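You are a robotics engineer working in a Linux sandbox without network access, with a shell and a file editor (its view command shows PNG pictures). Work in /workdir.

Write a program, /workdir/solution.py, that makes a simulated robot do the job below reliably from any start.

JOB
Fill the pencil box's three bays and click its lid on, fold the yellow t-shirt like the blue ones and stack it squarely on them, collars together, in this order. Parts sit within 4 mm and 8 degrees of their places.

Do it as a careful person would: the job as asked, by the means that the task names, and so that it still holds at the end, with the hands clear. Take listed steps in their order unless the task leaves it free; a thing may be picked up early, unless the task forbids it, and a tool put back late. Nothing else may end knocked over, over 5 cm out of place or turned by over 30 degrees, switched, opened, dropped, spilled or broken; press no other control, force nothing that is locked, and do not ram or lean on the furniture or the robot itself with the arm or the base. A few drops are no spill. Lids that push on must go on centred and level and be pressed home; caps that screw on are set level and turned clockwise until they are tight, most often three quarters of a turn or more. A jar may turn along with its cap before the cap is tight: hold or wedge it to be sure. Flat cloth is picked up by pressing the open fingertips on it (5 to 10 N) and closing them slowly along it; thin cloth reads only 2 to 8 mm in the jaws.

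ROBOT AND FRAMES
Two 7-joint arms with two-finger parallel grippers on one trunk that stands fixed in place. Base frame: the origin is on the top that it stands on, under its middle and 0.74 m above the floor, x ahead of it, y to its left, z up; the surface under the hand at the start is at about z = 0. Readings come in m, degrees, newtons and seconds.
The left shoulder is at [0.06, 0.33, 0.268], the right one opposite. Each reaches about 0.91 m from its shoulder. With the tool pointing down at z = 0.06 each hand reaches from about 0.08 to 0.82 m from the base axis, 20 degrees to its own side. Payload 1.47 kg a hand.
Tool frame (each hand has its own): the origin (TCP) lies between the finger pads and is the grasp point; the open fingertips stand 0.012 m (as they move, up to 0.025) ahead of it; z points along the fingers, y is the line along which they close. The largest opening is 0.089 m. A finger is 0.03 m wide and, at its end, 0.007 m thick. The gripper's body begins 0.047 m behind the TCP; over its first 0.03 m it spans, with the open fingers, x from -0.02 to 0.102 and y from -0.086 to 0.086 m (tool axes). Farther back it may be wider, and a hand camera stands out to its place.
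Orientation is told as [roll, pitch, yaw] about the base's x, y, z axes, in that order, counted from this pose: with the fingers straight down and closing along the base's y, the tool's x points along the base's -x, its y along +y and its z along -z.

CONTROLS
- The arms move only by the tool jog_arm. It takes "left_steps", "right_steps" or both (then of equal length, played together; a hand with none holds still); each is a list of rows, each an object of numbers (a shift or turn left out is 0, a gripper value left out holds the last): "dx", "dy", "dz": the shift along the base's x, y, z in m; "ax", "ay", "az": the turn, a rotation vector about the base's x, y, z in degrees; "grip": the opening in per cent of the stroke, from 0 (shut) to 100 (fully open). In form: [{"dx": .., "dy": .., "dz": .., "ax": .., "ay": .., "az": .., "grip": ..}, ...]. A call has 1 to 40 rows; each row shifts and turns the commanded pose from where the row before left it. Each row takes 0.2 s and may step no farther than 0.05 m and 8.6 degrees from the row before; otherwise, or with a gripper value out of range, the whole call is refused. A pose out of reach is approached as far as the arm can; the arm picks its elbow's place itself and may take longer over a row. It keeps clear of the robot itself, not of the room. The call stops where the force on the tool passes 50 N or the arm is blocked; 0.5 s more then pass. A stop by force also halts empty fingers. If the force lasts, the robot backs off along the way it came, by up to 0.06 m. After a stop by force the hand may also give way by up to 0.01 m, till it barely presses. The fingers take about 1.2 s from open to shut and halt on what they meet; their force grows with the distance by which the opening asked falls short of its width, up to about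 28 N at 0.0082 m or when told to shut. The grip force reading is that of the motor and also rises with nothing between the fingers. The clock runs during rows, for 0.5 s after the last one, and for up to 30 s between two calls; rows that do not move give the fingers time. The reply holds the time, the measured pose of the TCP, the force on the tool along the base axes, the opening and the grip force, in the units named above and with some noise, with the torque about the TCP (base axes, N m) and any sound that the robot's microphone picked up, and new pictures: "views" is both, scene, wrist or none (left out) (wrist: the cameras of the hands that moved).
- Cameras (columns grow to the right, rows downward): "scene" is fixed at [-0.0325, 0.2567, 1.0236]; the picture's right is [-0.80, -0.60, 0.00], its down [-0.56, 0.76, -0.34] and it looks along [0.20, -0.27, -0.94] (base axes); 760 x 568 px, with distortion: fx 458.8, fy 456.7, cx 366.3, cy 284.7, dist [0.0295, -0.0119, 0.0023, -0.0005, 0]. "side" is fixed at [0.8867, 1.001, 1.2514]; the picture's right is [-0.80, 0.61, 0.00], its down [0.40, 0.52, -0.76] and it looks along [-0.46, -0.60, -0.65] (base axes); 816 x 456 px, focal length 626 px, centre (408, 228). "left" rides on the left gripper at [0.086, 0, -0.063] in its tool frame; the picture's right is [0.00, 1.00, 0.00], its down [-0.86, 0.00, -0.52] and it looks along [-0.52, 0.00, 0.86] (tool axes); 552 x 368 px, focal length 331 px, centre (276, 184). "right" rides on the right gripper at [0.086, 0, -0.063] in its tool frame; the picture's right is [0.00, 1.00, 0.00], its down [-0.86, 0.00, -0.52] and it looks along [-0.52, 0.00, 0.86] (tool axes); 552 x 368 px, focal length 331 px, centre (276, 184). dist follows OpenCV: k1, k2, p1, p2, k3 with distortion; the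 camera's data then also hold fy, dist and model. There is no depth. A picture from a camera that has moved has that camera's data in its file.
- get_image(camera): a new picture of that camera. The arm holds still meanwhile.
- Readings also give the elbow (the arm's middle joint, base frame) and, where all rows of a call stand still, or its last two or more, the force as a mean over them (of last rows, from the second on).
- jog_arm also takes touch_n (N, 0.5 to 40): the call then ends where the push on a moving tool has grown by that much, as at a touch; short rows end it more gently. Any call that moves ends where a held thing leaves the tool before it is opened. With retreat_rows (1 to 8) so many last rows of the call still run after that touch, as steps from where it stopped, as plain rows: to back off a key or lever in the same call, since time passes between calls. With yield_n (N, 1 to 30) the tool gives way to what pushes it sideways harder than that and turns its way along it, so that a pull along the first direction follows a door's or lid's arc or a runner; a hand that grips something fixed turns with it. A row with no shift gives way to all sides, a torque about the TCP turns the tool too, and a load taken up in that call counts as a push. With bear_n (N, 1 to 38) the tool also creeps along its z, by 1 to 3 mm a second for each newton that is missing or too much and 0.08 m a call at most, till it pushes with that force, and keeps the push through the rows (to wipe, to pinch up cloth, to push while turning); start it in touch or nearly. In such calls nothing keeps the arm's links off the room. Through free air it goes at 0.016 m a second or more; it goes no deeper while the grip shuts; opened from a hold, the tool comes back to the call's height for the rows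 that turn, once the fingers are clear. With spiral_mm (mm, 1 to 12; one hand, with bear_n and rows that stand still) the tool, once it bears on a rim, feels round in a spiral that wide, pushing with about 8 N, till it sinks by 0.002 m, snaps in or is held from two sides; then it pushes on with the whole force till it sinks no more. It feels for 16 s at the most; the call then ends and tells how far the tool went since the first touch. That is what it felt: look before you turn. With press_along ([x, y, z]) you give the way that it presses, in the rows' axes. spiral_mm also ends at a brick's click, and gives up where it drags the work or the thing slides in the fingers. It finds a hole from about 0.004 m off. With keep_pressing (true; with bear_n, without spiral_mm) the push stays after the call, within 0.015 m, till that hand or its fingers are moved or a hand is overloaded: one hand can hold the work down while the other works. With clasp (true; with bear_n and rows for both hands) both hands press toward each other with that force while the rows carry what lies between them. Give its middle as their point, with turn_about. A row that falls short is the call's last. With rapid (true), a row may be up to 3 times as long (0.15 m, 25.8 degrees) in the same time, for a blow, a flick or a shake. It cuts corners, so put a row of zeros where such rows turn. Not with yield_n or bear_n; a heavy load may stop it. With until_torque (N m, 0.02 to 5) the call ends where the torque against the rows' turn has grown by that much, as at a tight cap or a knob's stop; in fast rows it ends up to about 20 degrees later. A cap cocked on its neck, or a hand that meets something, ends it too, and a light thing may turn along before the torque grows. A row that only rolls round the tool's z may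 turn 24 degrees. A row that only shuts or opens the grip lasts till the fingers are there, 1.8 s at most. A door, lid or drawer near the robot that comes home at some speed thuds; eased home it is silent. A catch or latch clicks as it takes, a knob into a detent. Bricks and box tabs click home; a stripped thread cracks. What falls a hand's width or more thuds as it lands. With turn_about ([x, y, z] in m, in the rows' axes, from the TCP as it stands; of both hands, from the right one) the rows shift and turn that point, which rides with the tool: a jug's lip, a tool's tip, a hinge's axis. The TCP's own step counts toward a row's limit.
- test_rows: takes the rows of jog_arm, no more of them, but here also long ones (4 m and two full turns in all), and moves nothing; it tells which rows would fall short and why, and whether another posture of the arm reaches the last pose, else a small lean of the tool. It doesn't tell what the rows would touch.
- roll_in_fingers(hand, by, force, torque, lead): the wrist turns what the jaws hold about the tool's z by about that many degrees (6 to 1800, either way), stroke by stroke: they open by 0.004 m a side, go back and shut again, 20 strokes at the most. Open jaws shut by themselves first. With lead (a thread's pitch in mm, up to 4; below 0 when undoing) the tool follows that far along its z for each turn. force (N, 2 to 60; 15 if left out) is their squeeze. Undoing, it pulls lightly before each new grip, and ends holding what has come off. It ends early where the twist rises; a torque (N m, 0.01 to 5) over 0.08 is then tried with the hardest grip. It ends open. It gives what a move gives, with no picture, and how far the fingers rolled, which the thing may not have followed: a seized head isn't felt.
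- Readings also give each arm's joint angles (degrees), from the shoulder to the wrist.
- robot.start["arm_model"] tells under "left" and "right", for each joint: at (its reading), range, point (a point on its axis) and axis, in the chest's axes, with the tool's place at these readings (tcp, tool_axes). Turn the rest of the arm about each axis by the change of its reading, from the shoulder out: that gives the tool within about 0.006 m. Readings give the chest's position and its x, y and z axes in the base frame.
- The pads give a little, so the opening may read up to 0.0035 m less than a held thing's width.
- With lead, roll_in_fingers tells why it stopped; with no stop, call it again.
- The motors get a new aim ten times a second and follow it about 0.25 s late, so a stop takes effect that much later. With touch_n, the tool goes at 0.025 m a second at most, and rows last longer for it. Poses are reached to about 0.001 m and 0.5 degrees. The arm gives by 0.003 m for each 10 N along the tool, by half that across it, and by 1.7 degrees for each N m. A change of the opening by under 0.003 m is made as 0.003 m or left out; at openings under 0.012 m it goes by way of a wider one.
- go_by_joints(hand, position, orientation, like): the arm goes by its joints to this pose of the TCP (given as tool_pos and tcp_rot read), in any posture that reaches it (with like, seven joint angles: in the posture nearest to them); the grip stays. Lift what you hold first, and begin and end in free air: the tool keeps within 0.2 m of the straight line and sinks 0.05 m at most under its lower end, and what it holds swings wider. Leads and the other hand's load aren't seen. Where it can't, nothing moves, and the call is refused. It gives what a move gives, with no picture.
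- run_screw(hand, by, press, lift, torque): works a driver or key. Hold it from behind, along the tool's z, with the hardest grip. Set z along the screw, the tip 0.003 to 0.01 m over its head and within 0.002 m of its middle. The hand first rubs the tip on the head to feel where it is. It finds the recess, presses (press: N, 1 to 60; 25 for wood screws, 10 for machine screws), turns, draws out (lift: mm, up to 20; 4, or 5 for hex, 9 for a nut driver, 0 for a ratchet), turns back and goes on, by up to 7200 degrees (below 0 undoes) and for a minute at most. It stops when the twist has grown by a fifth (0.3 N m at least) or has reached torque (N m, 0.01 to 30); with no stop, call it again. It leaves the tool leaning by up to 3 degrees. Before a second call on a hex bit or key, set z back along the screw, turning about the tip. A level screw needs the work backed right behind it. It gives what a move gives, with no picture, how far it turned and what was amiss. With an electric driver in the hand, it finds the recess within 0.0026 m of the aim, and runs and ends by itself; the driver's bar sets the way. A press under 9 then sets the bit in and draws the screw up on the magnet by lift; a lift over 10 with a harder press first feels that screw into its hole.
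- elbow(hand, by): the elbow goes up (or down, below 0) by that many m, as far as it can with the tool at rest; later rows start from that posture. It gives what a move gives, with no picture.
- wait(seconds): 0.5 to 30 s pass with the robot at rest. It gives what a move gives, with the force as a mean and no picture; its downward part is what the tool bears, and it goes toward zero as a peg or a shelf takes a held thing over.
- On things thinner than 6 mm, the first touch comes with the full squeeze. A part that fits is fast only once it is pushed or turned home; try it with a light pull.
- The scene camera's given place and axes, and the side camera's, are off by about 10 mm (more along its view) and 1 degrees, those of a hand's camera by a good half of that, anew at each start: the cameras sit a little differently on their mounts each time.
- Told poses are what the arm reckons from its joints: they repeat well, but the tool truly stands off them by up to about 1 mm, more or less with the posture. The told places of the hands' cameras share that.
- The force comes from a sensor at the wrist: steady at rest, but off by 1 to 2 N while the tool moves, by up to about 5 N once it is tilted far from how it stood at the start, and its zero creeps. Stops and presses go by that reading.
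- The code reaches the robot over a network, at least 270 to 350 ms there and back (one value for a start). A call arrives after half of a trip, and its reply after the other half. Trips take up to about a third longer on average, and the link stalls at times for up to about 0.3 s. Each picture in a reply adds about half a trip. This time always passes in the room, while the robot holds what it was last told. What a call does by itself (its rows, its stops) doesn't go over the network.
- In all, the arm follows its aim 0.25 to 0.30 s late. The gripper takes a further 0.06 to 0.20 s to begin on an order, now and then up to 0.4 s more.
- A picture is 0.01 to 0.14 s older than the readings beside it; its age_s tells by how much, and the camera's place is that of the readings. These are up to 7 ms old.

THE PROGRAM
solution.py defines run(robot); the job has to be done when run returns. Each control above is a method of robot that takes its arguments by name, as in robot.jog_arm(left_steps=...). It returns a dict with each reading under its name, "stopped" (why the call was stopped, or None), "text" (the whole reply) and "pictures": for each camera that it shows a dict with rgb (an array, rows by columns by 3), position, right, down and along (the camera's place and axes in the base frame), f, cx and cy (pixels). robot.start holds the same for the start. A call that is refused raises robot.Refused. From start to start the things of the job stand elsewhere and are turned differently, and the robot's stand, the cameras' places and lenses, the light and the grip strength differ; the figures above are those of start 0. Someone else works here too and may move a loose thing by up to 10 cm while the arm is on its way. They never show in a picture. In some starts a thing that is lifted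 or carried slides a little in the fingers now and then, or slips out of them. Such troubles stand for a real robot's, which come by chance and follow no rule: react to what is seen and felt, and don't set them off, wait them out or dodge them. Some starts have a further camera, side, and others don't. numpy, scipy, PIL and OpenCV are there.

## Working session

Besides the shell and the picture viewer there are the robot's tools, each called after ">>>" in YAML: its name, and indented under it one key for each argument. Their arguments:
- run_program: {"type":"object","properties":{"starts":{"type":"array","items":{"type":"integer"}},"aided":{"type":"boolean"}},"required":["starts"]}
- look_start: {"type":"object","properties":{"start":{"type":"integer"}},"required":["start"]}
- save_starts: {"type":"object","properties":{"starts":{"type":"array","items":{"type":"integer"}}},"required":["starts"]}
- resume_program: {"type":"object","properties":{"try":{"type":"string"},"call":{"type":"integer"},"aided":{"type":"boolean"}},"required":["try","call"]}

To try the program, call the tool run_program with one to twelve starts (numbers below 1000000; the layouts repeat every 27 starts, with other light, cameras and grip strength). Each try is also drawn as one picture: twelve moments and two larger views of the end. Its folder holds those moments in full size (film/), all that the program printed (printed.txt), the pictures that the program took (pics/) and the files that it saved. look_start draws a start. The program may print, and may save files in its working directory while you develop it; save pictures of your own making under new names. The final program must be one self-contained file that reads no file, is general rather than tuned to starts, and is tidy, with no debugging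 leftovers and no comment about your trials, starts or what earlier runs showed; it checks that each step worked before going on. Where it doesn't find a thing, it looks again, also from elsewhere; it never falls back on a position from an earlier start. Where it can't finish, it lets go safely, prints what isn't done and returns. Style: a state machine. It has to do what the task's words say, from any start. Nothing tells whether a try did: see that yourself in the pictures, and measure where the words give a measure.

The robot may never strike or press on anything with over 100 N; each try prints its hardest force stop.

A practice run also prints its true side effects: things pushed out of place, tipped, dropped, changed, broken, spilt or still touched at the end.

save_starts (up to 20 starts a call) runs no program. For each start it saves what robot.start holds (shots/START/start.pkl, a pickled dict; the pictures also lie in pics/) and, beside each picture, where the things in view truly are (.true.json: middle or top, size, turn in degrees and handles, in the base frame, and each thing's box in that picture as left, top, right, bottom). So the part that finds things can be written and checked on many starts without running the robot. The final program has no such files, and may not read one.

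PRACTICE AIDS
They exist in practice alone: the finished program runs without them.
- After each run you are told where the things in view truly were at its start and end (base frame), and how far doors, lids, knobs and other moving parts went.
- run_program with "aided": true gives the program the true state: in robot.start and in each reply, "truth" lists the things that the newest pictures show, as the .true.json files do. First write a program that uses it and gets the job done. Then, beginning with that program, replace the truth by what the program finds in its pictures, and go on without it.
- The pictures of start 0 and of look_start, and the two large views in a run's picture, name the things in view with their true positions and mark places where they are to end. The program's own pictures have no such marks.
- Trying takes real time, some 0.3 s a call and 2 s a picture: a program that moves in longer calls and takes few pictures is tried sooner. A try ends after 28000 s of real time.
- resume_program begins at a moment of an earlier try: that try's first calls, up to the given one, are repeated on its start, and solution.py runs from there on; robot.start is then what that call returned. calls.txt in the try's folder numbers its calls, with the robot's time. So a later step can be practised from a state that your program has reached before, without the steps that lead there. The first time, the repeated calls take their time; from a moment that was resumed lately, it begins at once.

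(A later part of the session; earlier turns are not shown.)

```bash
cd /workdir && cat src/20_arm.py src/22_look.py
```

```text
# ---------------------------------------------------------------- arms

# The robot's own mast, as capsules (from, to, radius).
MAST = [((0, 0, 0.0), (0, 0, 0.02), 0.056), ((-0.085, 0, 0.09), (0.05, 0, 0.085), 0.036),
        ((0, 0, 0.085), (-0.156, 0, 0.70), 0.02), ((-0.156, 0, 0.70), (-0.156, 0, 0.85), 0.022),
        ((-0.125, 0, 0.79), (-0.125, 0, 0.81), 0.06)]
# The gripper, as balls in its tool frame (x, y, z, radius); the first two are the fingertips.
GRIPPER = [(0, 0.02, 0.0, 0.02), (0, -0.02, 0.0, 0.02), (0, 0.04, -0.045, 0.028), (0, -0.04, -0.045, 0.028),
           (0, 0.055, -0.07, 0.028), (0, -0.055, -0.07, 0.028), (0, 0, -0.09, 0.05), (0, 0, -0.14, 0.05),
           (0.088, 0, -0.07, 0.024), (0.06, 0, -0.1, 0.018), (-0.05, 0, -0.11, 0.032)]
WIDE_OPEN = 0.0888
TUCKED = np.radians([-32, 0, 100, 0, 125])  # the five middle joints of an arm that is drawn in


class Arm:
    """Kinematics of one arm; every method takes a batch of postures (radians)."""

    def __init__(self, model, chest):
        self.rest = np.radians(model["at"])
        self.low, self.high = np.radians(model["range"]).T
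        self.points = np.array(model["point"]) + chest
        self.axes = np.array([unit(a) for a in model["axis"]])
        self.skews = np.cross(np.eye(3)[None], self.axes[:, None])
        self.tcp = np.array(model["tcp"]) + chest
        self.tool = Rotation.from_matrix(np.array(model["tool_axes"]).T).as_matrix()
        self.shoulder = self.points[0]
        self.links, self.centres, self.radii = self._balls()

    def _balls(self):
        shoulder, _, upper, elbow, wrist, _, flange = self.points
        a = self.axes
        knuckle = wrist + a[4] * ((elbow - wrist) @ a[4])
        head = flange + a[6] * ((wrist - flange) @ a[6])
        balls = [(0, shoulder - UP * z, 0.058) for z in (0.07, 0.14, 0.21)] + [(0, shoulder - UP * 0.25, 0.07)]
        balls += [(1, shoulder + a[1] * s, 0.056) for s in (-0.03, 0.03, 0.065, -0.065)]
        balls += [(1, shoulder + (upper - shoulder) * f, r) for f, r in ((0.25, 0.085), (0.5, 0.06), (0.75, 0.058))]
        balls += [(2, elbow + a[3] * s, 0.052) for s in (-0.055, 0, 0.055)]
        balls += [(3, knuckle + (wrist - knuckle) * f, r)
                  for f, r in ((0.12, 0.075), (0.3, 0.055), (0.48, 0.048), (0.66, 0.048), (0.83, 0.05))]
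        balls += [(4, wrist + a[5] * s, 0.048) for s in (-0.04, 0.04)]
        balls += [(5, head, 0.05), (5, (head + flange) / 2, 0.048)]
        balls += [(6, self.tcp + self.tool @ b[:3], b[3]) for b in GRIPPER[::-1]]
        return tuple(np.array(column) for column in zip(*balls))

    def frames(self, q):
        change = (q - self.rest)[..., None, None]
        turns = np.eye(3) + np.sin(change) * self.skews + (1 - np.cos(change)) * (self.skews @ self.skews)
        shifts = self.points - np.einsum("njab,jb->nja", turns, self.points)
        for j in range(1, 7):
            shifts[:, j] = shifts[:, j - 1] + np.einsum("nab,nb->na", turns[:, j - 1], shifts[:, j])
            turns[:, j] = turns[:, j - 1] @ turns[:, j]
        return turns, shifts

    def pose(self, q):
        turns, shifts = self.frames(q)
        return turns[:, 6] @ self.tcp + shifts[:, 6], turns[:, 6] @ self.tool

    def balls(self, q):
        turns, shifts = self.frames(q)
        return np.einsum("nmab,mb->nma", turns[:, self.links], self.centres) + shifts[:, self.links]

    def solve(self, q, pose, rounds):
        """Least-motion steps toward a pose, as the robot takes them. Gives the postures and how far they miss."""
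        for remaining in range(rounds, -1, -1):
            turns, shifts = self.frames(q)
            tcp = turns[:, 6] @ self.tcp + shifts[:, 6]
            error = np.hstack([pose[0] - tcp, twist(turns[:, 6] @ self.tool, pose[1]) * 0.3])
            miss = np.linalg.norm(error, axis=1)
            if not remaining or miss.max() < 2e-4:
                break
            spin = np.einsum("njab,jb->nja", turns, self.axes)
            lever = tcp[:, None] - np.einsum("njab,jb->nja", turns, self.points) - shifts
            jac = np.concatenate([np.cross(spin, lever), spin * 0.3], 2)
            gram = jac.transpose(0, 2, 1) @ jac + 5e-5 * np.eye(6)
            step = (jac @ np.linalg.solve(gram, error[..., None]))[..., 0]
            step /= np.maximum(1, np.abs(step).max(1, keepdims=True) / 0.5)
            q = np.clip(q + step, self.low, self.high)
        return q, miss

    def spare(self, q):
        """Room to the nearest joint limit, or to a fully stretched elbow."""
        return np.minimum(np.minimum(q - self.low, self.high - q).min(-1), q[:, 3] - np.radians(30))

    def slouch(self, q):
        """How far the elbow hangs under the height at which the robot likes to keep it: higher with a raised wrist."""
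        turns, shifts = self.frames(q)
        elbow, wrist = ((turns[:, j - 1] @ self.points[j] + shifts[:, j - 1] - self.shoulder)[:, 2] for j in (3, 4))
        return np.maximum(np.interp(wrist, [0.24, 0.3], [0.22, 0.262]) - elbow, 0)

    def nearer_twin(self, q, near):
        """These postures, or the same ones with the shoulder turned the other way round if they begin nearer."""
        twin = q * [1, -1, 1, 1, 1, 1, 1] - np.pi * np.sign(q[0]) * [1, 0, 1, 0, 0, 0, 0]
        roomy = self.spare(twin).min() >= min(self.spare(q).min(), 0.2)
        return twin if roomy and np.linalg.norm(twin[0] - near) < np.linalg.norm(q[0] - near) else q

    def postures(self, pose, near, wild=0):
        """Postures that reach a batch of poses, and which pose each one reaches; wild adds so many random guesses."""
        position, axes = pose
        sense = self.axes[0, 2]
        wrist = position - axes[:, :, 2] * 0.25 - self.shoulder
        aim = sense * np.arctan2(wrist[:, 1], wrist[:, 0])
        side = np.arctan2(axes[:, 1, 0] + axes[:, 0, 1], axes[:, 0, 0] - axes[:, 1, 1])
        stretch = np.linalg.norm(wrist, axis=1)
        guesses = np.tile(near, (12, len(position), 1))
        for guess, swing in zip(guesses, np.radians([0, 20, -20, 50, -50, 90, -90, 130, -130, 165, -165])):
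            guess[:] = [0, 0, swing, 0, 0, 1.2, 0]
            guess[:, 0], guess[:, 6] = wrap(aim - swing), wrap(aim - sense * side)
            guess[:, 1], guess[:, 3] = (3 * stretch - 1.4) * np.cos(swing), 3.1 - 2.6 * stretch
        guesses = np.concatenate([guesses, np.random.default_rng(0).uniform(self.low, self.high, (wild, len(position), 7))])
        which = np.tile(np.arange(len(position)), len(guesses))
        q = np.clip(guesses.reshape(-1, 7), self.low + 0.1, self.high - 0.1)
        q, miss = self.solve(q, (position[which], axes[which]), 25 if wild else 12)
        return q[miss < 0.001], which[miss < 0.001]


class Plan:
    """Poses for one hand, the postures to begin them in, and the postures that the arm passes through."""

    def __init__(self, hand, poses, postures, cost):
        self.hand, self.poses, self.postures, self.cost = hand, poses, postures, cost


class Rig:
    """Moves the two arms along ways that keep them off the room, the mast and each other."""
    GAP = 0.012
    LIMIT_GAP = 0.06
    CEILING = 0.92

    def __init__(self, robot):
        self.robot = robot
        self.now = dict(robot.start)
        chest = np.array(robot.start["chest position"])
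        self.arms = {h: Arm(robot.start["arm_model"][h], chest) for h in HANDS}
        self.walls = []  # (inward normal, offset)
        self.heaps = {}  # capsules round things on the table that the arms pass over on their way
        self.cargo = 0.0  # how far a held thing stands out along the tool's x
        self.unreached = {hand: [] for hand in HANDS}  # postures that an arm did not come to; later plans shun them
        self.mountings = {}
        self.heard = ""
        self.random = np.random.default_rng(0)

    # readings

    def call(self, control, **arguments):
        try:
            reply = getattr(self.robot, control)(**arguments)
        except self.robot.Refused as refusal:
            raise Refusal("%s was refused: %s" % (control, refusal)) from None
        if "out of reach" in reply.get("text", ""):
            reply["stopped"] = reply["stopped"] or "a pose was out of reach"
        self.now.update(reply)
        self.heard += str(reply.get("heard") or "")
        return reply

    def joints(self, hand):
        return np.radians(self.now[hand + "_joint angles"])

    def pose(self, hand):
        turn = Rotation.from_euler("xyz", self.now[hand + "_tcp_rot"], degrees=True).as_matrix()
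        return np.array(self.now[hand + "_tool_pos"]), turn @ np.diag([-1.0, 1.0, -1.0])

    def width(self, hand):
        return self.now[hand + "_gripper_width"]

    def force(self, hand):
        return np.array(self.now[hand + "_wrist_force"])

    def picture(self, camera):
        return View(self.call("get_image", camera=camera)["pictures"][camera], self.mountings.get(camera, np.zeros(6)))

    # planning

    def posts(self):
        """The mast and the arms' columns, as capsules."""
        return MAST + [(arm.shoulder * [1, 1, 0], arm.shoulder, 0.07) for arm in self.arms.values()]

    def clearance(self, hand, q, other):
        """The smallest gap round each posture, with the other arm in the posture `other` (None: ignore it)."""
        arm = self.arms[hand]
        moving = arm.links > 0
        balls, radii = arm.balls(q)[:, moving], arm.radii[moving]
        gap = np.minimum(balls[..., 2] + 0.015, self.CEILING - balls[..., 2])
        gap[:, -2:] = 1.0
        for normal, offset in self.walls:
            gap = np.minimum(gap, balls[..., :2] @ normal - offset)
        neighbour = self.arms[other_hand(hand)].shoulder
        for a, b, radius in MAST + [(neighbour * [1, 1, 0], neighbour, 0.06), (neighbour, neighbour + UP * 0.04, 0.1)]:
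            gap = np.minimum(gap, segment_distance(balls, a, b) - radius)
        outer = arm.links[moving] > 3
        own = segment_distance(balls[:, outer], arm.shoulder * [1, 1, 0], arm.shoulder) - 0.07
        gap[:, outer] = np.minimum(gap[:, outer], own)
        gap = (gap - radii).min(1)
        if self.cargo:
            tcp, axes = arm.pose(q)
            ends = tcp + axes[..., 2] * 0.02 + np.multiply.outer([self.cargo, -self.cargo], axes[..., 0])
            gap = np.min([gap] + [segment_distance(ends, a, b).min(0) - r + self.GAP for a, b, r in self.posts()], 0)
        return gap if other is None else np.minimum(gap, self.gap_between_arms(hand, q, other))

    def gap_between_arms(self, hand, q, other):
        arm, neighbour = self.arms[hand], self.arms[other_hand(hand)]
        ours, theirs = arm.balls(q), neighbour.balls(other[None])[0]
        apart = (ours ** 2).sum(-1)[..., None] + (theirs ** 2).sum(-1) - 2 * ours @ theirs.T
        return (np.sqrt(np.maximum(apart, 0)) - neighbour.radii - arm.radii[:, None]).min((1, 2))

    def risk(self, hand, q, other):
        """A cost for postures near obstacles or joint limits; infinite where they are too near."""
        gap, spare = self.clearance(hand, q, other), self.arms[hand].spare(q)
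        cost = 2000 * np.maximum(0.04 - gap, 0) ** 2 + 10 * np.maximum(0.25 - spare, 0) ** 2
        return np.where((gap < self.GAP) | (spare < self.LIMIT_GAP), np.inf, cost)

    def misgiving(self, hand, q):
        return sum(4 * (np.abs(q - posture).max(1) < 0.5) for posture in self.unreached[hand])

    def rehearse(self, hand, q, start, end, others):
        """Follow a batch of straight moves. Gives the last postures and the highest risk on the way."""
        arm = self.arms[hand]
        count = steps_between(start, end, 0.04, 0.3)
        q, worst = q.copy(), np.zeros(len(q))
        for k, pose in enumerate(between(start, end, count), 1):
            live = np.isfinite(worst)
            if not live.any():
                break
            after, miss = arm.solve(q[live], (pose[0][live], pose[1][live]), 3)
            other = None if others[0] is None else others[0] + (others[1] - others[0]) * k / count
            risk = self.risk(hand, after, other)
            risk[(miss > 0.0015) | (np.abs(after - q[live]).max(1) > 0.7)] = np.inf
            worst[live], q[live] = np.maximum(worst[live], risk), after
        return q, worst

    def plan(self, hand, first, stages=(), others=None, width=10, wild=0):
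        """Beam search through choices of poses.

        first is (positions, axes, costs, tags); each stage maps a pose and its tag to further choices of that form.
        others holds the other arm's posture for each pose. Gives None if no chain of choices can be followed."""
        others = others or [None] * (len(stages) + 1)
        q, which = self.arms[hand].postures(first[:2], self.joints(hand), wild)
        if not len(q):
            return None
        cost = (first[2][which] + self.risk(hand, q, others[0]) + 0.15 * np.abs(q[:, 4])
                + 0.04 * np.linalg.norm(q - self.joints(hand), axis=1) + 25 * self.arms[hand].slouch(q)
                + self.misgiving(hand, q))
        beam = [(cost[k], [(first[0][which[k]], first[1][which[k]])], [q[k]], first[3][which[k]])
                for k in varied_best(cost, q, 3 * width)]
        for index, stage in enumerate(stages):
            if not beam:
                break
            choices = [stage(poses[-1], tag) for _, poses, _, tag in beam]
            parent = np.repeat(np.arange(len(beam)), [len(c[0]) for c in choices])
            positions, axes, cost, tags = (np.concatenate(column) for column in zip(*choices))
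            start = tuple(np.array([entry[1][-1][k] for entry in beam])[parent] for k in (0, 1))
            q, risk = self.rehearse(hand, np.array([entry[2][-1] for entry in beam])[parent], start,
                                    (positions, axes), others[index:index + 2])
            cost = cost + risk + np.array([entry[0] for entry in beam])[parent]
            beam = [(cost[k], beam[parent[k]][1] + [(positions[k], axes[k])], beam[parent[k]][2] + [q[k]], tags[k])
                    for k in varied_best(cost, q, width if len(cost) > len(beam) else len(beam))]
        if not beam:
            return None
        cost, poses, postures, _ = beam[0]
        return Plan(hand, poses, list(self.arms[hand].nearer_twin(np.array(postures), self.joints(hand))), cost)

    def headroom(self, hand, q, floor):
        """How far the moving parts stay over the floor height and off the heaps on the table."""
        arm = self.arms[hand]
        balls, radii = arm.balls(q)[:, arm.links > 1], arm.radii[arm.links > 1]
        gap = balls[..., 2] - floor
        for a, b, radius in self.heaps.values():
            gap = np.minimum(gap, segment_distance(balls, a, b) - radius)
        return (gap - radii).min(1)

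    def gaps(self, hand, q, floor):
        other = self.joints(other_hand(hand))
        return np.array([self.clearance(hand, q, other).min(), self.headroom(hand, q, floor).min()])

    def open_way(self, hand, a, b, floor, gap):
        return (self.gaps(hand, np.linspace(a, b, int(np.abs(b - a).max() / 0.04) + 2), floor) > gap).all()

    def joint_route(self, hand, goal, floor):
        """Postures to pass through on the way to the goal: straight if possible, else by two random trees."""
        arm, start = self.arms[hand], self.joints(hand)
        if self.gaps(hand, goal[None], floor)[0] < self.GAP / 2:
            raise Refusal("the other arm is in the way of the %s one" % hand)
        gap = np.minimum([0.03, 0.01], self.gaps(hand, np.array([start, goal]), floor)) - 0.004
        if self.open_way(hand, start, goal, floor, gap):
            return [goal]
        trees = [([start], [-1]), ([goal], [-1])]
        slouch = 1.2 * arm.slouch(np.array([start, goal])).max()
        for attempt in range(4000):
            gap[0] = min(gap[0], 0.03 - attempt / 200000)
            aim = start + (goal - start) * self.random.random(7) + self.random.normal(0, 0.3 + attempt / 2000, 7)
            if attempt % 6 < 2:
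                aim[1:6] = self.random.normal(TUCKED, 0.06)
            elif attempt % 6 < 4:
                aim = self.random.normal(self.random.choice(trees[attempt % 2][0][-20:]), 0.2)
            aim = np.clip(aim, arm.low + 0.1, arm.high - 0.1)
            for side in (attempt % 2, 1 - attempt % 2):
                nodes, parents = trees[side]
                nearest = int(np.argmin(np.linalg.norm((np.array(nodes) - aim)[:, :6], axis=1)))
                if side == attempt % 2:
                    aim = nodes[nearest] + (aim - nodes[nearest]) / max(1, np.linalg.norm(aim - nodes[nearest]) / 0.8)
                if arm.slouch(aim[None])[0] > slouch or not self.open_way(hand, nodes[nearest], aim, floor, gap):
                    break
                nodes.append(aim)
                parents.append(nearest)
            else:
                return self.shorten(hand, branch(*trees[0])[::-1] + branch(*trees[1])[1:], floor, gap)
        raise Refusal("no free way for the %s arm" % hand)

    def shorten(self, hand, route, floor, gap):
        kept = [0]
        while kept[-1] < len(route) - 1:
            kept.append(next(k for k in range(len(route) - 1, kept[-1], -1)
                             if k == kept[-1] + 1 or self.open_way(hand, route[kept[-1]], route[k], floor, gap)))
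        return [route[k] for k in kept[1:]]

    # moving

    def glide(self, hand, goal, floor):
        """Follow the tool's track of a straight joint move in rows, if that is clear and ends near the goal posture."""
        arm, start = self.arms[hand], self.joints(hand)
        line = np.linspace(start, goal, int(np.abs(goal - start).max() / 0.1) + 2)
        poses, postures = list(zip(*arm.pose(line[1:]))), [start]
        for pose in poses:
            q, miss = arm.solve(postures[-1][None], pose, 4)
            if miss[0] > 0.002 or abs(q[0, 5]) < 0.15:
                return False
            postures.append(q[0])
        needed = np.minimum([0.03, 0.01], self.gaps(hand, line, floor)) - 0.005
        if np.abs(postures[-1] - goal).max() > 0.2 or (self.gaps(hand, np.array(postures), floor) < needed).any():
            return False
        unhindered(self.follow(hand, poses))
        return True

    def swing(self, hand, goal):
        """Go straight in joint space to the goal, or as far toward it as the robot accepts. Gives the posture aimed at."""
        arm, start = self.arms[hand], self.joints(hand)
        track, axes = arm.pose(np.linspace(start, goal, 12))
        if (segment_distance(track, track[0], track[-1]).max() < 0.17
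                and track[:, 2].min() > min(track[0, 2], track[-1, 2]) - 0.04):
            angles = Rotation.from_matrix(axes[-1] @ np.diag([-1.0, 1.0, -1.0])).as_euler("xyz", degrees=True)
            try:
                unhindered(self.call("go_by_joints", hand=hand, position=track[-1].tolist(),
                                     orientation=angles.tolist(), like=np.degrees(goal).tolist()))
                return goal
            except Refusal:
                if np.abs(goal - start).max() < 0.5:
                    unhindered(self.follow(hand, [(track[k], axes[k]) for k in (5, 11)]))
                    return goal
        return self.swing(hand, (start + goal) / 2)

    def can_follow(self, plan):
        """Whether the arm stands at the beginning of a plan in a posture that leads through it."""
        q = self.joints(plan.hand)[None]
        off = np.abs(q - plan.postures[0]).max()
        if off < 0.22:
            return True
        if np.linalg.norm(self.arms[plan.hand].pose(plan.postures[0][None])[0] - self.pose(plan.hand)[0]) > 0.015:
            return False
        for start, end in zip(plan.poses, plan.poses[1:]):
            q, risk = self.rehearse(plan.hand, q, *[(p[None], a[None]) for p, a in (start, end)], [None, None])
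            if not np.isfinite(risk[0]):
                return False
        return True

    def travel(self, plan, floor=0.06):
        """Bring the hand through free air to the beginning of a plan."""
        hand, route = plan.hand, []
        self.unreached[hand].append(plan.postures[0])
        for _ in range(14):
            route = route or self.joint_route(hand, plan.postures[0], floor)
            aim = route[0]
            if not (self.arms[hand].slouch(aim[None])[0] > 0 and self.glide(hand, aim, floor)):
                aim = self.swing(hand, aim)
            if aim is route[0]:
                route.pop(0)
            if not route and self.can_follow(plan):
                self.unreached[hand].pop()
                return
            if np.abs(self.joints(hand) - aim).max() > 0.22:
                route = []
        raise Setback("the %s arm did not come into its posture" % hand)

    def stand_clear(self, hand, postures, sight=None):
        """If need be, take an arm away from these postures of the other arm, and out of a cone of sight.

        sight is (eye, target, radius at the target)."""
        arm = self.arms[hand]

        def room(q):
            gaps = [self.gap_between_arms(hand, q, posture) for posture in postures]
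            if sight is not None:
                eye, target, radius = sight
                balls = arm.balls(q)[:, arm.links > 1]
                spread = radius * np.clip((eye[2] - balls[..., 2]) / eye[2], 0, 1)
                gaps.append((segment_distance(balls, eye, target) - spread).min(1))
            return np.array(gaps)

        if room(self.joints(hand)[None]).min() > 0.05:
            return
        bearing, distance, height = (g.ravel() for g in np.meshgrid(np.radians(np.arange(0, 360, 20)),
                                                                    [0.22, 0.33, 0.45], [0.2, 0.35]))
        now = self.pose(hand)
        sides = bearing + angle_of(now[1][:, 0]) - angle_of(now[0] - arm.shoulder)
        spots = at_height(arm.shoulder[:2] + (heading(bearing) * distance).T, height)
        q, _ = arm.postures((spots, tool_axes(sides, np.zeros((len(sides), 2)))), self.joints(hand))
        cost = (self.risk(hand, q, self.joints(other_hand(hand))) + 100 * np.maximum(0.08 - room(q), 0).sum(0)
                + 100 * np.maximum(-self.headroom(hand, q, 0.1), 0) + np.linalg.norm(q - self.joints(hand), axis=1)
                + 30 * arm.slouch(q) + self.misgiving(hand, q))
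        goals = q[np.argsort(cost)[:80]][np.sort(cost)[:80] < cost.min() + 3]
        gap = np.minimum([0.03, 0.01], self.gaps(hand, self.joints(hand)[None], 0.06)) - 0.004
        crowding = [np.maximum(gap - self.gaps(hand, np.linspace(self.joints(hand), goal, 40), 0.06), 0).sum() for goal in goals]
        self.travel(Plan(hand, [], [goals[np.argmin(crowding)]], 0))

    def take_up(self, plans):
        """Bring one or both hands to the beginning of their plans; the hand that has to go nearer to the mast goes first."""
        if len(plans) == 1:
            self.stand_clear(other_hand(plans[0].hand), plans[0].postures)
            return self.travel(plans[0])
        first, second = sorted(plans, key=lambda plan: np.linalg.norm(plan.poses[0][0]))
        for last_try in (False, True):
            try:
                way = np.linspace(self.joints(first.hand), first.postures[0], 6)
                self.stand_clear(second.hand, way[2:] if last_try else way[-1:])
                self.travel(first)
                return self.travel(second)
            except Refusal:
                if last_try:
                    raise
                first, second = second, first

    def rows(self, ways, step=0.045, starts=None):
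        """Rows that take one or both hands through their poses in step with each other."""
        rows = {hand: [] for hand in ways}
        last = dict(starts or {hand: self.pose(hand) for hand in ways})
        for ends in zip(*ways.values()):
            count = max(steps_between(last[hand], end, step, np.radians(8.4)) for hand, end in zip(ways, ends))
            for hand, end in zip(ways, ends):
                row = np.r_[end[0] - last[hand][0], np.degrees(twist(last[hand][1], end[1]))] / count
                rows[hand] += [dict(zip(("dx", "dy", "dz", "ax", "ay", "az"), row.tolist())) for _ in range(count)]
                last[hand] = end
        return rows

    def jog(self, rows, most=40, **options):
        count = len(next(iter(rows.values())))
        for part in np.array_split(np.arange(count), np.ceil(count / most)):
            reply = self.call("jog_arm", **{h + "_steps": r[part[0]:part[-1] + 1] for h, r in rows.items()}, **options)
            if reply["stopped"]:
                break
        return reply

    def follow(self, hand, poses, step=0.045, opening=None, **options):
        rows = self.rows({hand: poses}, step)
        if opening is not None:
            rows[hand][0].update(grip_row(opening))
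        return self.jog(rows, **options)

    def shift(self, hand, offset, step=0.045, **options):
        position, axes = self.pose(hand)
        return self.follow(hand, [(position + offset, axes)], step, **options)

    def settle_on(self, hand, pose):
        """Go to a pose and take out what is left of the error."""
        for _ in range(3):
            unhindered(self.follow(hand, [pose]))
            position, axes = self.pose(hand)
            miss = np.linalg.norm(position - pose[0]) + 0.06 * np.linalg.norm(twist(axes, pose[1]))
            if miss < 0.0004:
                break
        if miss > 0.003:
            raise Setback("the %s hand does not reach its place" % hand)

    def grip(self, hand, opening):
        if abs(self.width(hand) - opening) > 0.003:
            self.jog({hand: [grip_row(opening)]})

    def lift_off(self):
        """Let go of what lies on the table, and raise the hands that are near it."""
        for hand in HANDS:
            missing = 0.085 - tip_height(self.pose(hand))
            if missing > 0.005:
                self.grip(hand, max(self.width(hand), 0.025))
                self.shift(hand, UP * missing, 0.02)


def other_hand(hand):
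    return HANDS[1 - HANDS.index(hand)]


def grip_row(opening):
    return {"grip": float(np.clip(opening / WIDE_OPEN * 100, 0, 100))}


def unhindered(reply):
    if reply["stopped"]:
        raise Setback(reply["stopped"])
    return reply


def varied_best(cost, q, count):
    """Indices of the cheapest postures, leaving out near copies of cheaper ones."""
    kept = []
    for k in np.argsort(cost):
        if len(kept) == count or not np.isfinite(cost[k]):
            break
        if not kept or np.abs(q[kept] - q[k]).max(1).min() > 0.2 + 0.02 * len(kept):
            kept.append(k)
    return kept


def branch(nodes, parents):
    """The postures from the newest node of a tree back to its root."""
    route, index = [], len(nodes) - 1
    while index >= 0:
        route.append(nodes[index])
        index = parents[index]
    return route



# ---------------------------------------------------------------- looking

SLANTS = [(0.0, 0.0), (0.35, 0.1), (-0.15, -0.35)]  # from straight above, and two ways round glare and shadow


def ring(middle, radius, z=0.0):
    return at_height(middle + heading(np.radians(np.arange(0, 360, 45))).T * radius, z)


def hidden_share(eyes, points, posts):
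    """For each eye, the share of the points that the mast or an arm's column hides."""
    steps = np.linspace(0.02, 0.9, 24)[:, None, None, None]
    probes = points[None] + (eyes[:, None] - points[None]) * steps
    return np.any([(segment_distance(probes, a, b) < radius).any(0) for a, b, radius in posts], 0).mean(1)


def plan_look(rig, hand, points, distance, slant=(0.0, 0.0), side=None):
    """A pose from which the hand's camera sees the points, near the wished distance, slant and camera side."""
    middle = (points.min(0) + points.max(0)) / 2
    offsets = np.array([[0.0, 0.0]] + [heading(a) * size for size in (0.18, 0.4) for a in np.radians(np.arange(0, 360, 45))])
    ways = at_height(offsets + slant, 1.0)
    ways /= np.linalg.norm(ways, axis=1, keepdims=True)
    way_cost = 4 * (offsets ** 2).sum(1) + 10 * hidden_share(middle + ways * distance, points, rig.posts())
    way, scale, roll = (g.ravel() for g in np.meshgrid(np.arange(len(ways)), [1.0, 1.12, 0.9], np.radians(np.arange(0, 360, 30))))
    roll = roll + (side or 0.0)
    eyes = middle + ways[way] * distance * scale[:, None]
    axes = tool_axes(roll, -ways[way, :2]) @ turn3([0, np.radians(27), 0])
    local = np.einsum("nab,nka->nkb", axes @ CAMERA_AXES, points[None] - eyes[:, None])
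    margin = picture_margin(local[..., :2] / local[..., 2:] * 331 + [276, 184])
    cost = way_cost[way] + 2 * np.abs(scale - 1) + np.maximum(12 - margin, 0).max(1) / 12
    if side is not None:
        cost += np.abs(wrap(roll - side))
    best = None
    for batch in np.split(np.argsort(cost), [40, 140, 320]):
        plan = rig.plan(hand, (eyes[batch] - axes[batch] @ CAMERA_PLACE, axes[batch], cost[batch], roll[batch]))
        best = plan if plan and not (best and best.cost < plan.cost) else best
        if best and best.cost < cost[batch[-1]] + 1.0:
            break
    return best


def look(rig, points, distance, hands=HANDS, **wishes):
    """Take a picture of the points with the hand that sees them best."""
    points = np.asarray(points, float)
    plans = [plan for plan in (plan_look(rig, hand, points, distance, **wishes) for hand in hands) if plan]
    if not plans:
        raise Refusal("no hand can look there")
    plan = min(plans, key=lambda p: p.cost)
    position, axes = plan.poses[0]
    middle = (points.min(0) + points.max(0)) / 2
    sight = position + axes @ CAMERA_PLACE, middle, np.linalg.norm(points - middle, axis=1).max() + 0.03
    rig.stand_clear(other_hand(plan.hand), plan.postures, sight)
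    rig.travel(plan)
    rig.jog({plan.hand: [grip_row(WIDE_OPEN)]})
    return rig.picture(plan.hand)
```

```bash
cd /workdir && cat src/25_stroke.py src/34_items.py src/70_job.py
```

```text
# ---------------------------------------------------------------- ways for a hand that works on cloth

TIP = 0.024  # how far nearly shut fingertips stand ahead of the TCP
SCOOP = 0.02  # how far a hand moves in while it scoops up an edge
UPRIGHT = np.zeros(2)
DOWN = [0, 0, -1]


def tip_pose(point, side, lean):
    """The pose that puts the lowest corner of the fingertips on a point."""
    axes = tool_axes(side, lean)
    corner = -0.013 * np.clip(axes[..., 2, 0] / 0.2, -1, 1)[..., None] * axes[..., 0]
    return point - axes[..., 2] * TIP - corner, axes


def tip_height(pose):
    position, axes = pose
    return position[2] + axes[2, 2] * (TIP + 0.001) - 0.014 * abs(axes[2, 0])


def shifted(offset):
    return lambda pose, tag: ((pose[0] + offset)[None], pose[1][None], np.zeros(1), tag[None])


def withdrawn(pose, tag):
    """A stage that draws the fingers out of the cloth, backward and up."""
    return shifted(UP * 0.045 - pose[1][:, 2] * 0.03)(pose, tag)


def carried(point, turn, wish, shoulder):
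    """A stage that takes the fingertips to a point, turned and leaned since the pinch as wished or as reach demands.

    With no wish, both fingertips stay level. A tag is (camera side and tilt at the pinch, present lean)."""
    outward = angle_of(point - shoulder)
    spread = [heading(outward + a) * np.radians(size) for size, angles in
              ((0, [0]), (18, np.arange(6) * 1.047), (33, np.arange(8) * 0.785), (47, [0, 0.6, -0.6, 1.3, -1.3]),
               (62, [0, 0.5, -0.5]), (78, [0, 0.35, -0.35])) for a in angles]

    def stage(pose, tag):
        side, tilt, lean = tag[0] + turn, tag[1], tag[2:]
        ridge, across = heading(side), heading(side + np.pi / 2)
        if wish is None:
            change = np.radians([0, 12, -12, 24, -24, 36, -36])
            leans, cost = np.outer(np.clip(tilt + change, -0.85, 0.85), ridge), np.abs(change)
        else:
            best = wish + ridge * tilt
            leans = np.array(spread + [lean, (best + lean) / 2] + [best + across * f for f in (0, -0.3, 0.3, -0.6, 0.6)])
            cost = ((leans - best) ** 2).sum(1) + 0.2 * ((leans - lean) ** 2).sum(1) + 2 * ((leans - best) @ ridge) ** 2
        near = np.linalg.norm(leans - lean, axis=1) < 1.0
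        tags = np.hstack([np.tile(tag[:2], (near.sum(), 1)), leans[near]])
        return (*tip_pose(point, np.full(len(tags), side), leans[near]), cost[near], tags)
    return stage


class Stroke:
    """Take hold of cloth at a point, with the fingers' flats along the angle ridge, and carry it through waypoints.

    A waypoint is (point, height, turn since the pinch, wished lean since the pinch). slack is how far the fingers may
    be turned from the ridge, and lean is wished at the pinch. The poses of a plan are: over the cloth, on it,
    just lifted, one for each waypoint, and withdrawn."""

    def __init__(self, point, ridge, waypoints, slack=0.25, lean=UPRIGHT, height=0.0, hover=0.07):
        self.point, self.ridge, self.waypoints = point, ridge, waypoints
        self.slack, self.lean, self.height, self.hover = slack, lean, height, hover

    def plan(self, rig, hand, count, others=None, **effort):
        """The hand rests at its last waypoint till count of them are over."""
        turns = np.linspace(-1, 1, 3 + 2 * int(self.slack / 0.45)) if self.slack else [0.0]
        turn, flip, tilt = (g.ravel() for g in np.meshgrid(turns, [0, np.pi], np.radians(np.arange(-48, 49, 12))))
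        sides = self.ridge + turn * self.slack + flip
        leans = (heading(sides) * tilt).T
        cost = (0.3 + self.slack) * turn ** 2 + 3.0 * ((leans - self.lean) ** 2).sum(1)
        first = (*tip_pose(at_height(self.point, self.height + self.hover), sides, leans), cost,
                 np.column_stack([sides, tilt, leans]))
        stages = [shifted(-UP * self.hover), shifted(UP * 0.012)]
        stages += [carried(at_height(point, height), turn, wish, rig.arms[hand].shoulder)
                   for point, height, turn, wish in self.waypoints]
        stages += [shifted(0 * UP)] * (count - len(self.waypoints))
        return rig.plan(hand, first, stages + [withdrawn], others, **effort)


def plan_strokes(rig, strokes):
    """Plans for one stroke, or for two that are made together; the cheapest way to share them out is taken."""
    count = max(len(stroke.waypoints) for stroke in strokes)
    for effort in ({"width": 24, "wild": 10}, {"width": 70, "wild": 30}):
        alone = {(k, hand): stroke.plan(rig, hand, count, **effort) for k, stroke in enumerate(strokes) for hand in HANDS}
        options = []
        for (k, hand), lead in alone.items():
            if lead and len(strokes) == 1:
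                options.append([lead])
            elif lead and alone[1 - k, other_hand(hand)]:
                options.append([lead, strokes[1 - k].plan(rig, other_hand(hand), count, lead.postures, **effort)][::1 - 2 * k])
        options = [plans for plans in options if all(plans)]
        if options:
            return min(options, key=lambda plans: sum(plan.cost for plan in plans))
    raise Refusal("the hands cannot reach the shirt as it lies")


class Action:
    """The making of one stroke, or of two together."""

    def __init__(self, rig, strokes):
        self.rig, self.plans = rig, plan_strokes(rig, strokes)
        self.hands, self.last = [plan.hand for plan in self.plans], len(self.plans[0].poses) - 1

    def jog(self, rows, **options):
        return self.rig.jog({hand: rows for hand in self.hands}, **options)

    def follow(self, indices, step):
        return self.rig.jog(self.rig.rows({plan.hand: [plan.poses[k] for k in indices] for plan in self.plans}, step), most=16)

    def approach(self):
        self.rig.take_up(self.plans)
        return self

    def descend(self, opening, heights):
        """Bring the opened fingers down through these heights over the work."""
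        self.jog([grip_row(opening)])
        ways = {plan.hand: [(plan.poses[1][0] + UP * z, plan.poses[1][1]) for z in heights] for plan in self.plans}
        unhindered(self.rig.jog(self.rig.rows(ways)))

    def shut(self, rows, **options):
        self.jog(rows, **options)
        if min(self.rig.width(hand) for hand in self.hands) < 0.001:
            self.break_off(0.04)
            raise Setback("the fingers took no cloth")

    def pinch(self, opening, force=7):
        self.descend(opening, (0.016, 0.006, 0.002))
        self.shut([{}, {}, grip_row(0.0)], bear_n=force, press_along=DOWN)

    def scoop(self, inward):
        """Take a thick edge: one finger stays where it bears on the cloth, and the other one sweeps the edge up to it."""
        self.descend(0.05, (0.03, 0.015, 0.008))
        dx, dy = inward * SCOOP / 3
        self.shut([{}, {}] + [dict(grip_row(opening), dx=dx, dy=dy) for opening in (0.035, 0.02, 0.0)], bear_n=7, press_along=DOWN)

    def carry(self, opening, step=0.048, halts=(), trailing=1):
        """Take the held cloth through the waypoints, resting at some, and open the fingers before the trailing ones.

        If a hand loses its cloth on the way up, or is hindered, the cloth is laid back."""
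        summit = np.argmax([tip_height(pose) for pose in self.plans[0].poses[:-1]])
        first = 2
        for last in [3 + halt for halt in halts] + [self.last - 1 - trailing]:
            leg = range(first, last + 1)
            stopped = self.follow(leg, step)["stopped"]
            if stopped:
                at = min(leg, key=lambda k: np.linalg.norm(self.plans[0].poses[k][0] - self.rig.pose(self.hands[0])[0]))
                if at < summit or "left the tool" not in stopped or len(self.hands) == 1:
                    if max(self.rig.width(hand) for hand in self.hands) > 0.001:
                        self.follow(range(max(at - 1, 2), 1, -1), 0.035)
                    self.break_off(opening)
                    raise Setback(stopped)
                self.follow(range(at, last + 1), step)
            first = last + 1
        self.jog([grip_row(opening)])
        self.withdraw(first)

    def break_off(self, opening):
        self.jog([grip_row(opening)])
        self.jog([{"dz": 0.025}] * 2)

    def withdraw(self, first):
        for begin in (first, self.last, self.last):
            if not self.follow(range(begin, self.last + 1), 0.03)["stopped"]:
                return

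    def slide(self, force):
        """Bear down on the work and take it along through the waypoints."""
        rows = self.rig.rows({plan.hand: plan.poses[3:-1] for plan in self.plans}, 0.03,
                             {plan.hand: plan.poses[1] for plan in self.plans})
        self.rig.jog({hand: [{}] + rows[hand] for hand in rows}, most=24, bear_n=force, press_along=DOWN)
        self.withdraw(self.last)


# ---------------------------------------------------------------- finding the school things

def end_contrast(view, item, band, z):
    """How well the item's plain ends stand out from the ground beside them, if its coloured band lies at this place."""
    score = 0.0
    for x in item.ends:
        patches = [grid_points(Place(band.out((x - np.mean(item.band), y)), band.angle), 0.002, 0.001)
                   for y in (0, 0.015, -0.015)]
        end, *sides = (np.log(view.sample(view.balanced, at_height(patch, z)).mean((0, 1)) + 0.05) for patch in patches)
        score += np.linalg.norm(sides - end, axis=1).min()
    return score


def sightings(view, item, near, within, ground):
    """The places near a point at which the picture shows something like the item, biggest first.

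    ground gives the height of what the item lies on at a point."""
    step = 0.0004 if within < 0.15 else 0.0015
    z = ground(near) + item.height * 0.75
    for points in view.blobs(item.colour, z, near, within, step):
        if not 0.4 < len(points) * step ** 2 / np.ptp(item.band) / item.width < 3.2:
            continue
        angle = rectangle(points)[0].angle
        fits = []
        for turn in np.radians([0, 90, 180, 270]):
            seen, size = extents(points, angle + turn)
            place = Place(seen.xy, seen.angle)
            for _ in range(3):
                outline = item.coloured_outline(place, ground(place.xy), view.position)
                expected, expected_size = extents(view.on_plane(view.project(outline), z), place.angle, 0)
                place = Place(place.xy + seen.xy - expected.xy, place.angle)
            misfit = np.abs(size - expected_size).max()
            fits.append((end_contrast(view, item, seen, z) - 25 * misfit, misfit, place))
        _, misfit, place = max(fits, key=lambda fit: fit[0])
        if misfit < 0.004 + 0.012 * view.position[2] + 0.03 * item.length:
            yield place


def box_outline(box):
    return at_height(LID.footprint(box), RIM_HEIGHT)


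def bay_of(item, box):
    if item is LID:
        return box
    return Place(box.out(bay_corners(BAYS[item.name]).mean(0)), box.angle)


def same_place(first, second, distance, degrees):
    return (np.linalg.norm(first.xy - second.xy) < distance
            and abs(wrap(first.angle - second.angle, np.pi)) < np.radians(degrees))


# ---------------------------------------------------------------- the state machine

class Job:
    """Each state is a method that does or checks one step and gives the name of the next state."""
    GOALS = ["fill the pencil box", "click its lid on", "fold the yellow t-shirt", "stack it squarely on the blue ones"]
    # For each state: the goal that it serves, how often it may be entered, and the state that follows a setback in it.
    STATES = {"survey": (0, 3, "survey"),
              "overview": (0, 5, "overview"),
              "calibrate": (0, 3, "overview"),
              "fill": (0, 24, "fill"),
              "check_bays": (0, 9, "check_bays"),
              "cover": (1, 7, "check_bays"),
              "press": (1, 4, "press"),
              "find_pile": (2, 2, "find_pile"),
              "fetch": (2, 6, "fetch"),
              "spread": (2, 5, "spread"),
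              "smooth": (2, 8, "smooth"),
              "fold_sides": (2, 10, "fold_sides"),
              "fold_half": (2, 4, "fold_sides"),
              "line_up": (3, 9, "line_up"),
              "stack": (3, 4, "square_up"),
              "square_up": (3, 5, "square_up")}

    def __init__(self, robot):
        self.rig = Rig(robot)
        self.visits = Counter()
        self.desk = self.laundry = None

    def run(self):
        state, trouble = "survey", "the step has no effect"
        while state != "done":
            goal, limit, fallback = self.STATES[state]
            self.visits[state] += 1
            if self.visits[state] > limit:
                print("Not done: %s (%s: %s)." % ("; ".join(self.GOALS[goal:]), state, trouble))
                break
            try:
                state = getattr(self, state)()
            except (Setback, ValueError, IndexError, TypeError) as setback:
                state, trouble = fallback, setback
                self.make_safe()

    def make_safe(self):
        """Put down what is held, and take the hands off the work."""
        for step in ([self.desk.set_down] if self.desk else []) + [self.rig.lift_off]:
            with suppress(Setback):
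                step()

    # the room

    def survey(self):
        rig = self.rig
        for hand in HANDS:
            if self.visits["survey"] > 1:
                rig.shift(hand, (rig.arms[hand].shoulder + (0.25, 0, 0.05) - rig.pose(hand)[0]) / 2)
            rig.grip(hand, WIDE_OPEN)
            rig.mountings[hand] = fit_fingers([rig.picture(hand)])[0]
        scene = rig.picture("scene")
        board, heap = find_board(scene), find_heap(scene, None)
        if not board or heap is None:
            raise Setback("the scene camera does not show the work")
        bench = find_bench([scene], Place(board.out((-0.2, -0.27)), board.angle))
        rig.walls, rig.heaps["shirt"] = walls_round(bench), heap_capsule(heap)
        self.desk, self.laundry = Desk(rig, bench, board), Laundry(rig, heap)
        return "overview"

    def refit_bench(self, views):
        self.desk.bench = find_bench(views, self.desk.bench)
        self.rig.walls = walls_round(self.desk.bench)

    def overview(self):
        """Find the school things, and once more when the hands' cameras are calibrated."""
        desk = self.desk
        desk.search(["pencil box"] + [item.name for item in ITEMS + [LID]])
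        self.refit_bench([desk.overview])
        return "fill" if len(desk.hands) == 2 or desk.hands and self.visits["calibrate"] > 1 else "calibrate"

    def calibrate(self):
        for hand in HANDS:
            if hand not in self.desk.hands:
                self.desk.calibrate(hand)
        return "overview"

    # the pencil box

    def fill(self):
        item = next((item for item in ITEMS if item.name not in self.desk.seated), None)
        if not item:
            return "check_bays"
        if hand := self.desk.put_on_box(item):
            if abs(self.desk.feel_top(hand, item.height + 0.016) - FLOOR_HEIGHT - item.height) > 0.003:
                raise Setback("the %s does not lie down in its bay" % item.name)
            self.desk.seated.add(item.name)
        return "fill"

    def check_bays(self):
        self.desk.seated -= self.desk.misplaced()
        return "cover" if len(self.desk.seated) == len(ITEMS) else "fill"

    def cover(self):
        return "press" if self.desk.put_on_box(LID) else "check_bays"

    def press(self):
        """The lid is home if it has clicked and is down, or if it is down from end to end."""
        self.rig.heard, down = "", []
        for along in (0.0, 0.04, -0.04):
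            down.append(abs(self.desk.press_lid(along) - CLOSED_HEIGHT) < 0.0025)
            if down[-1] and "snap" in self.rig.heard:
                return "find_pile"
        return "find_pile" if all(down) else "cover"

    # the shirt

    def find_pile(self):
        self.refit_bench([self.desk.overview, self.laundry.find_pile(self.desk.bench)])
        self.laundry.choose_bed(self.desk.bench)
        return "fetch"

    def fetch(self):
        return "fetch" if self.laundry.fetch() else "spread"

    def spread(self):
        self.laundry.spread()
        return "smooth"

    def smooth(self):
        laundry = self.laundry
        shape = laundry.see_spread()
        laundry.frame = shape.body(laundry.frame)
        if not shape.is_spread(laundry.frame):
            return "spread"
        if shape.is_flat(shape.aligned(laundry.frame)):
            return "fold_sides"
        laundry.lift_by_hem(shape, high=self.visits["smooth"] > 1)
        return "smooth"

    def fold_sides(self):
        return "fold_sides" if self.laundry.fold_side() else "fold_half"

    def fold_half(self):
        self.laundry.fold_half()
        return "line_up"

    def line_up(self):
        laundry = self.laundry
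        laundry.look_at_pile(laundry.pile.xy)
        laundry.see_packet(0.0)
        return "line_up" if laundry.line_up() else "stack"

    def stack(self):
        self.laundry.stack()
        return "square_up"

    def square_up(self):
        laundry = self.laundry
        if laundry.misfit() > SQUARE_ENOUGH:
            if not laundry.reaches_pile():
                return "line_up"
            laundry.tug()
            return "square_up"
        neat = np.abs(laundry.size - PILE_SIZE).max() < 0.025
        print("Done." if neat else "Not done: the yellow t-shirt lies on the blue ones, but is not folded to their size.")
        return "done"


def run(robot):
    Job(robot).run()
```

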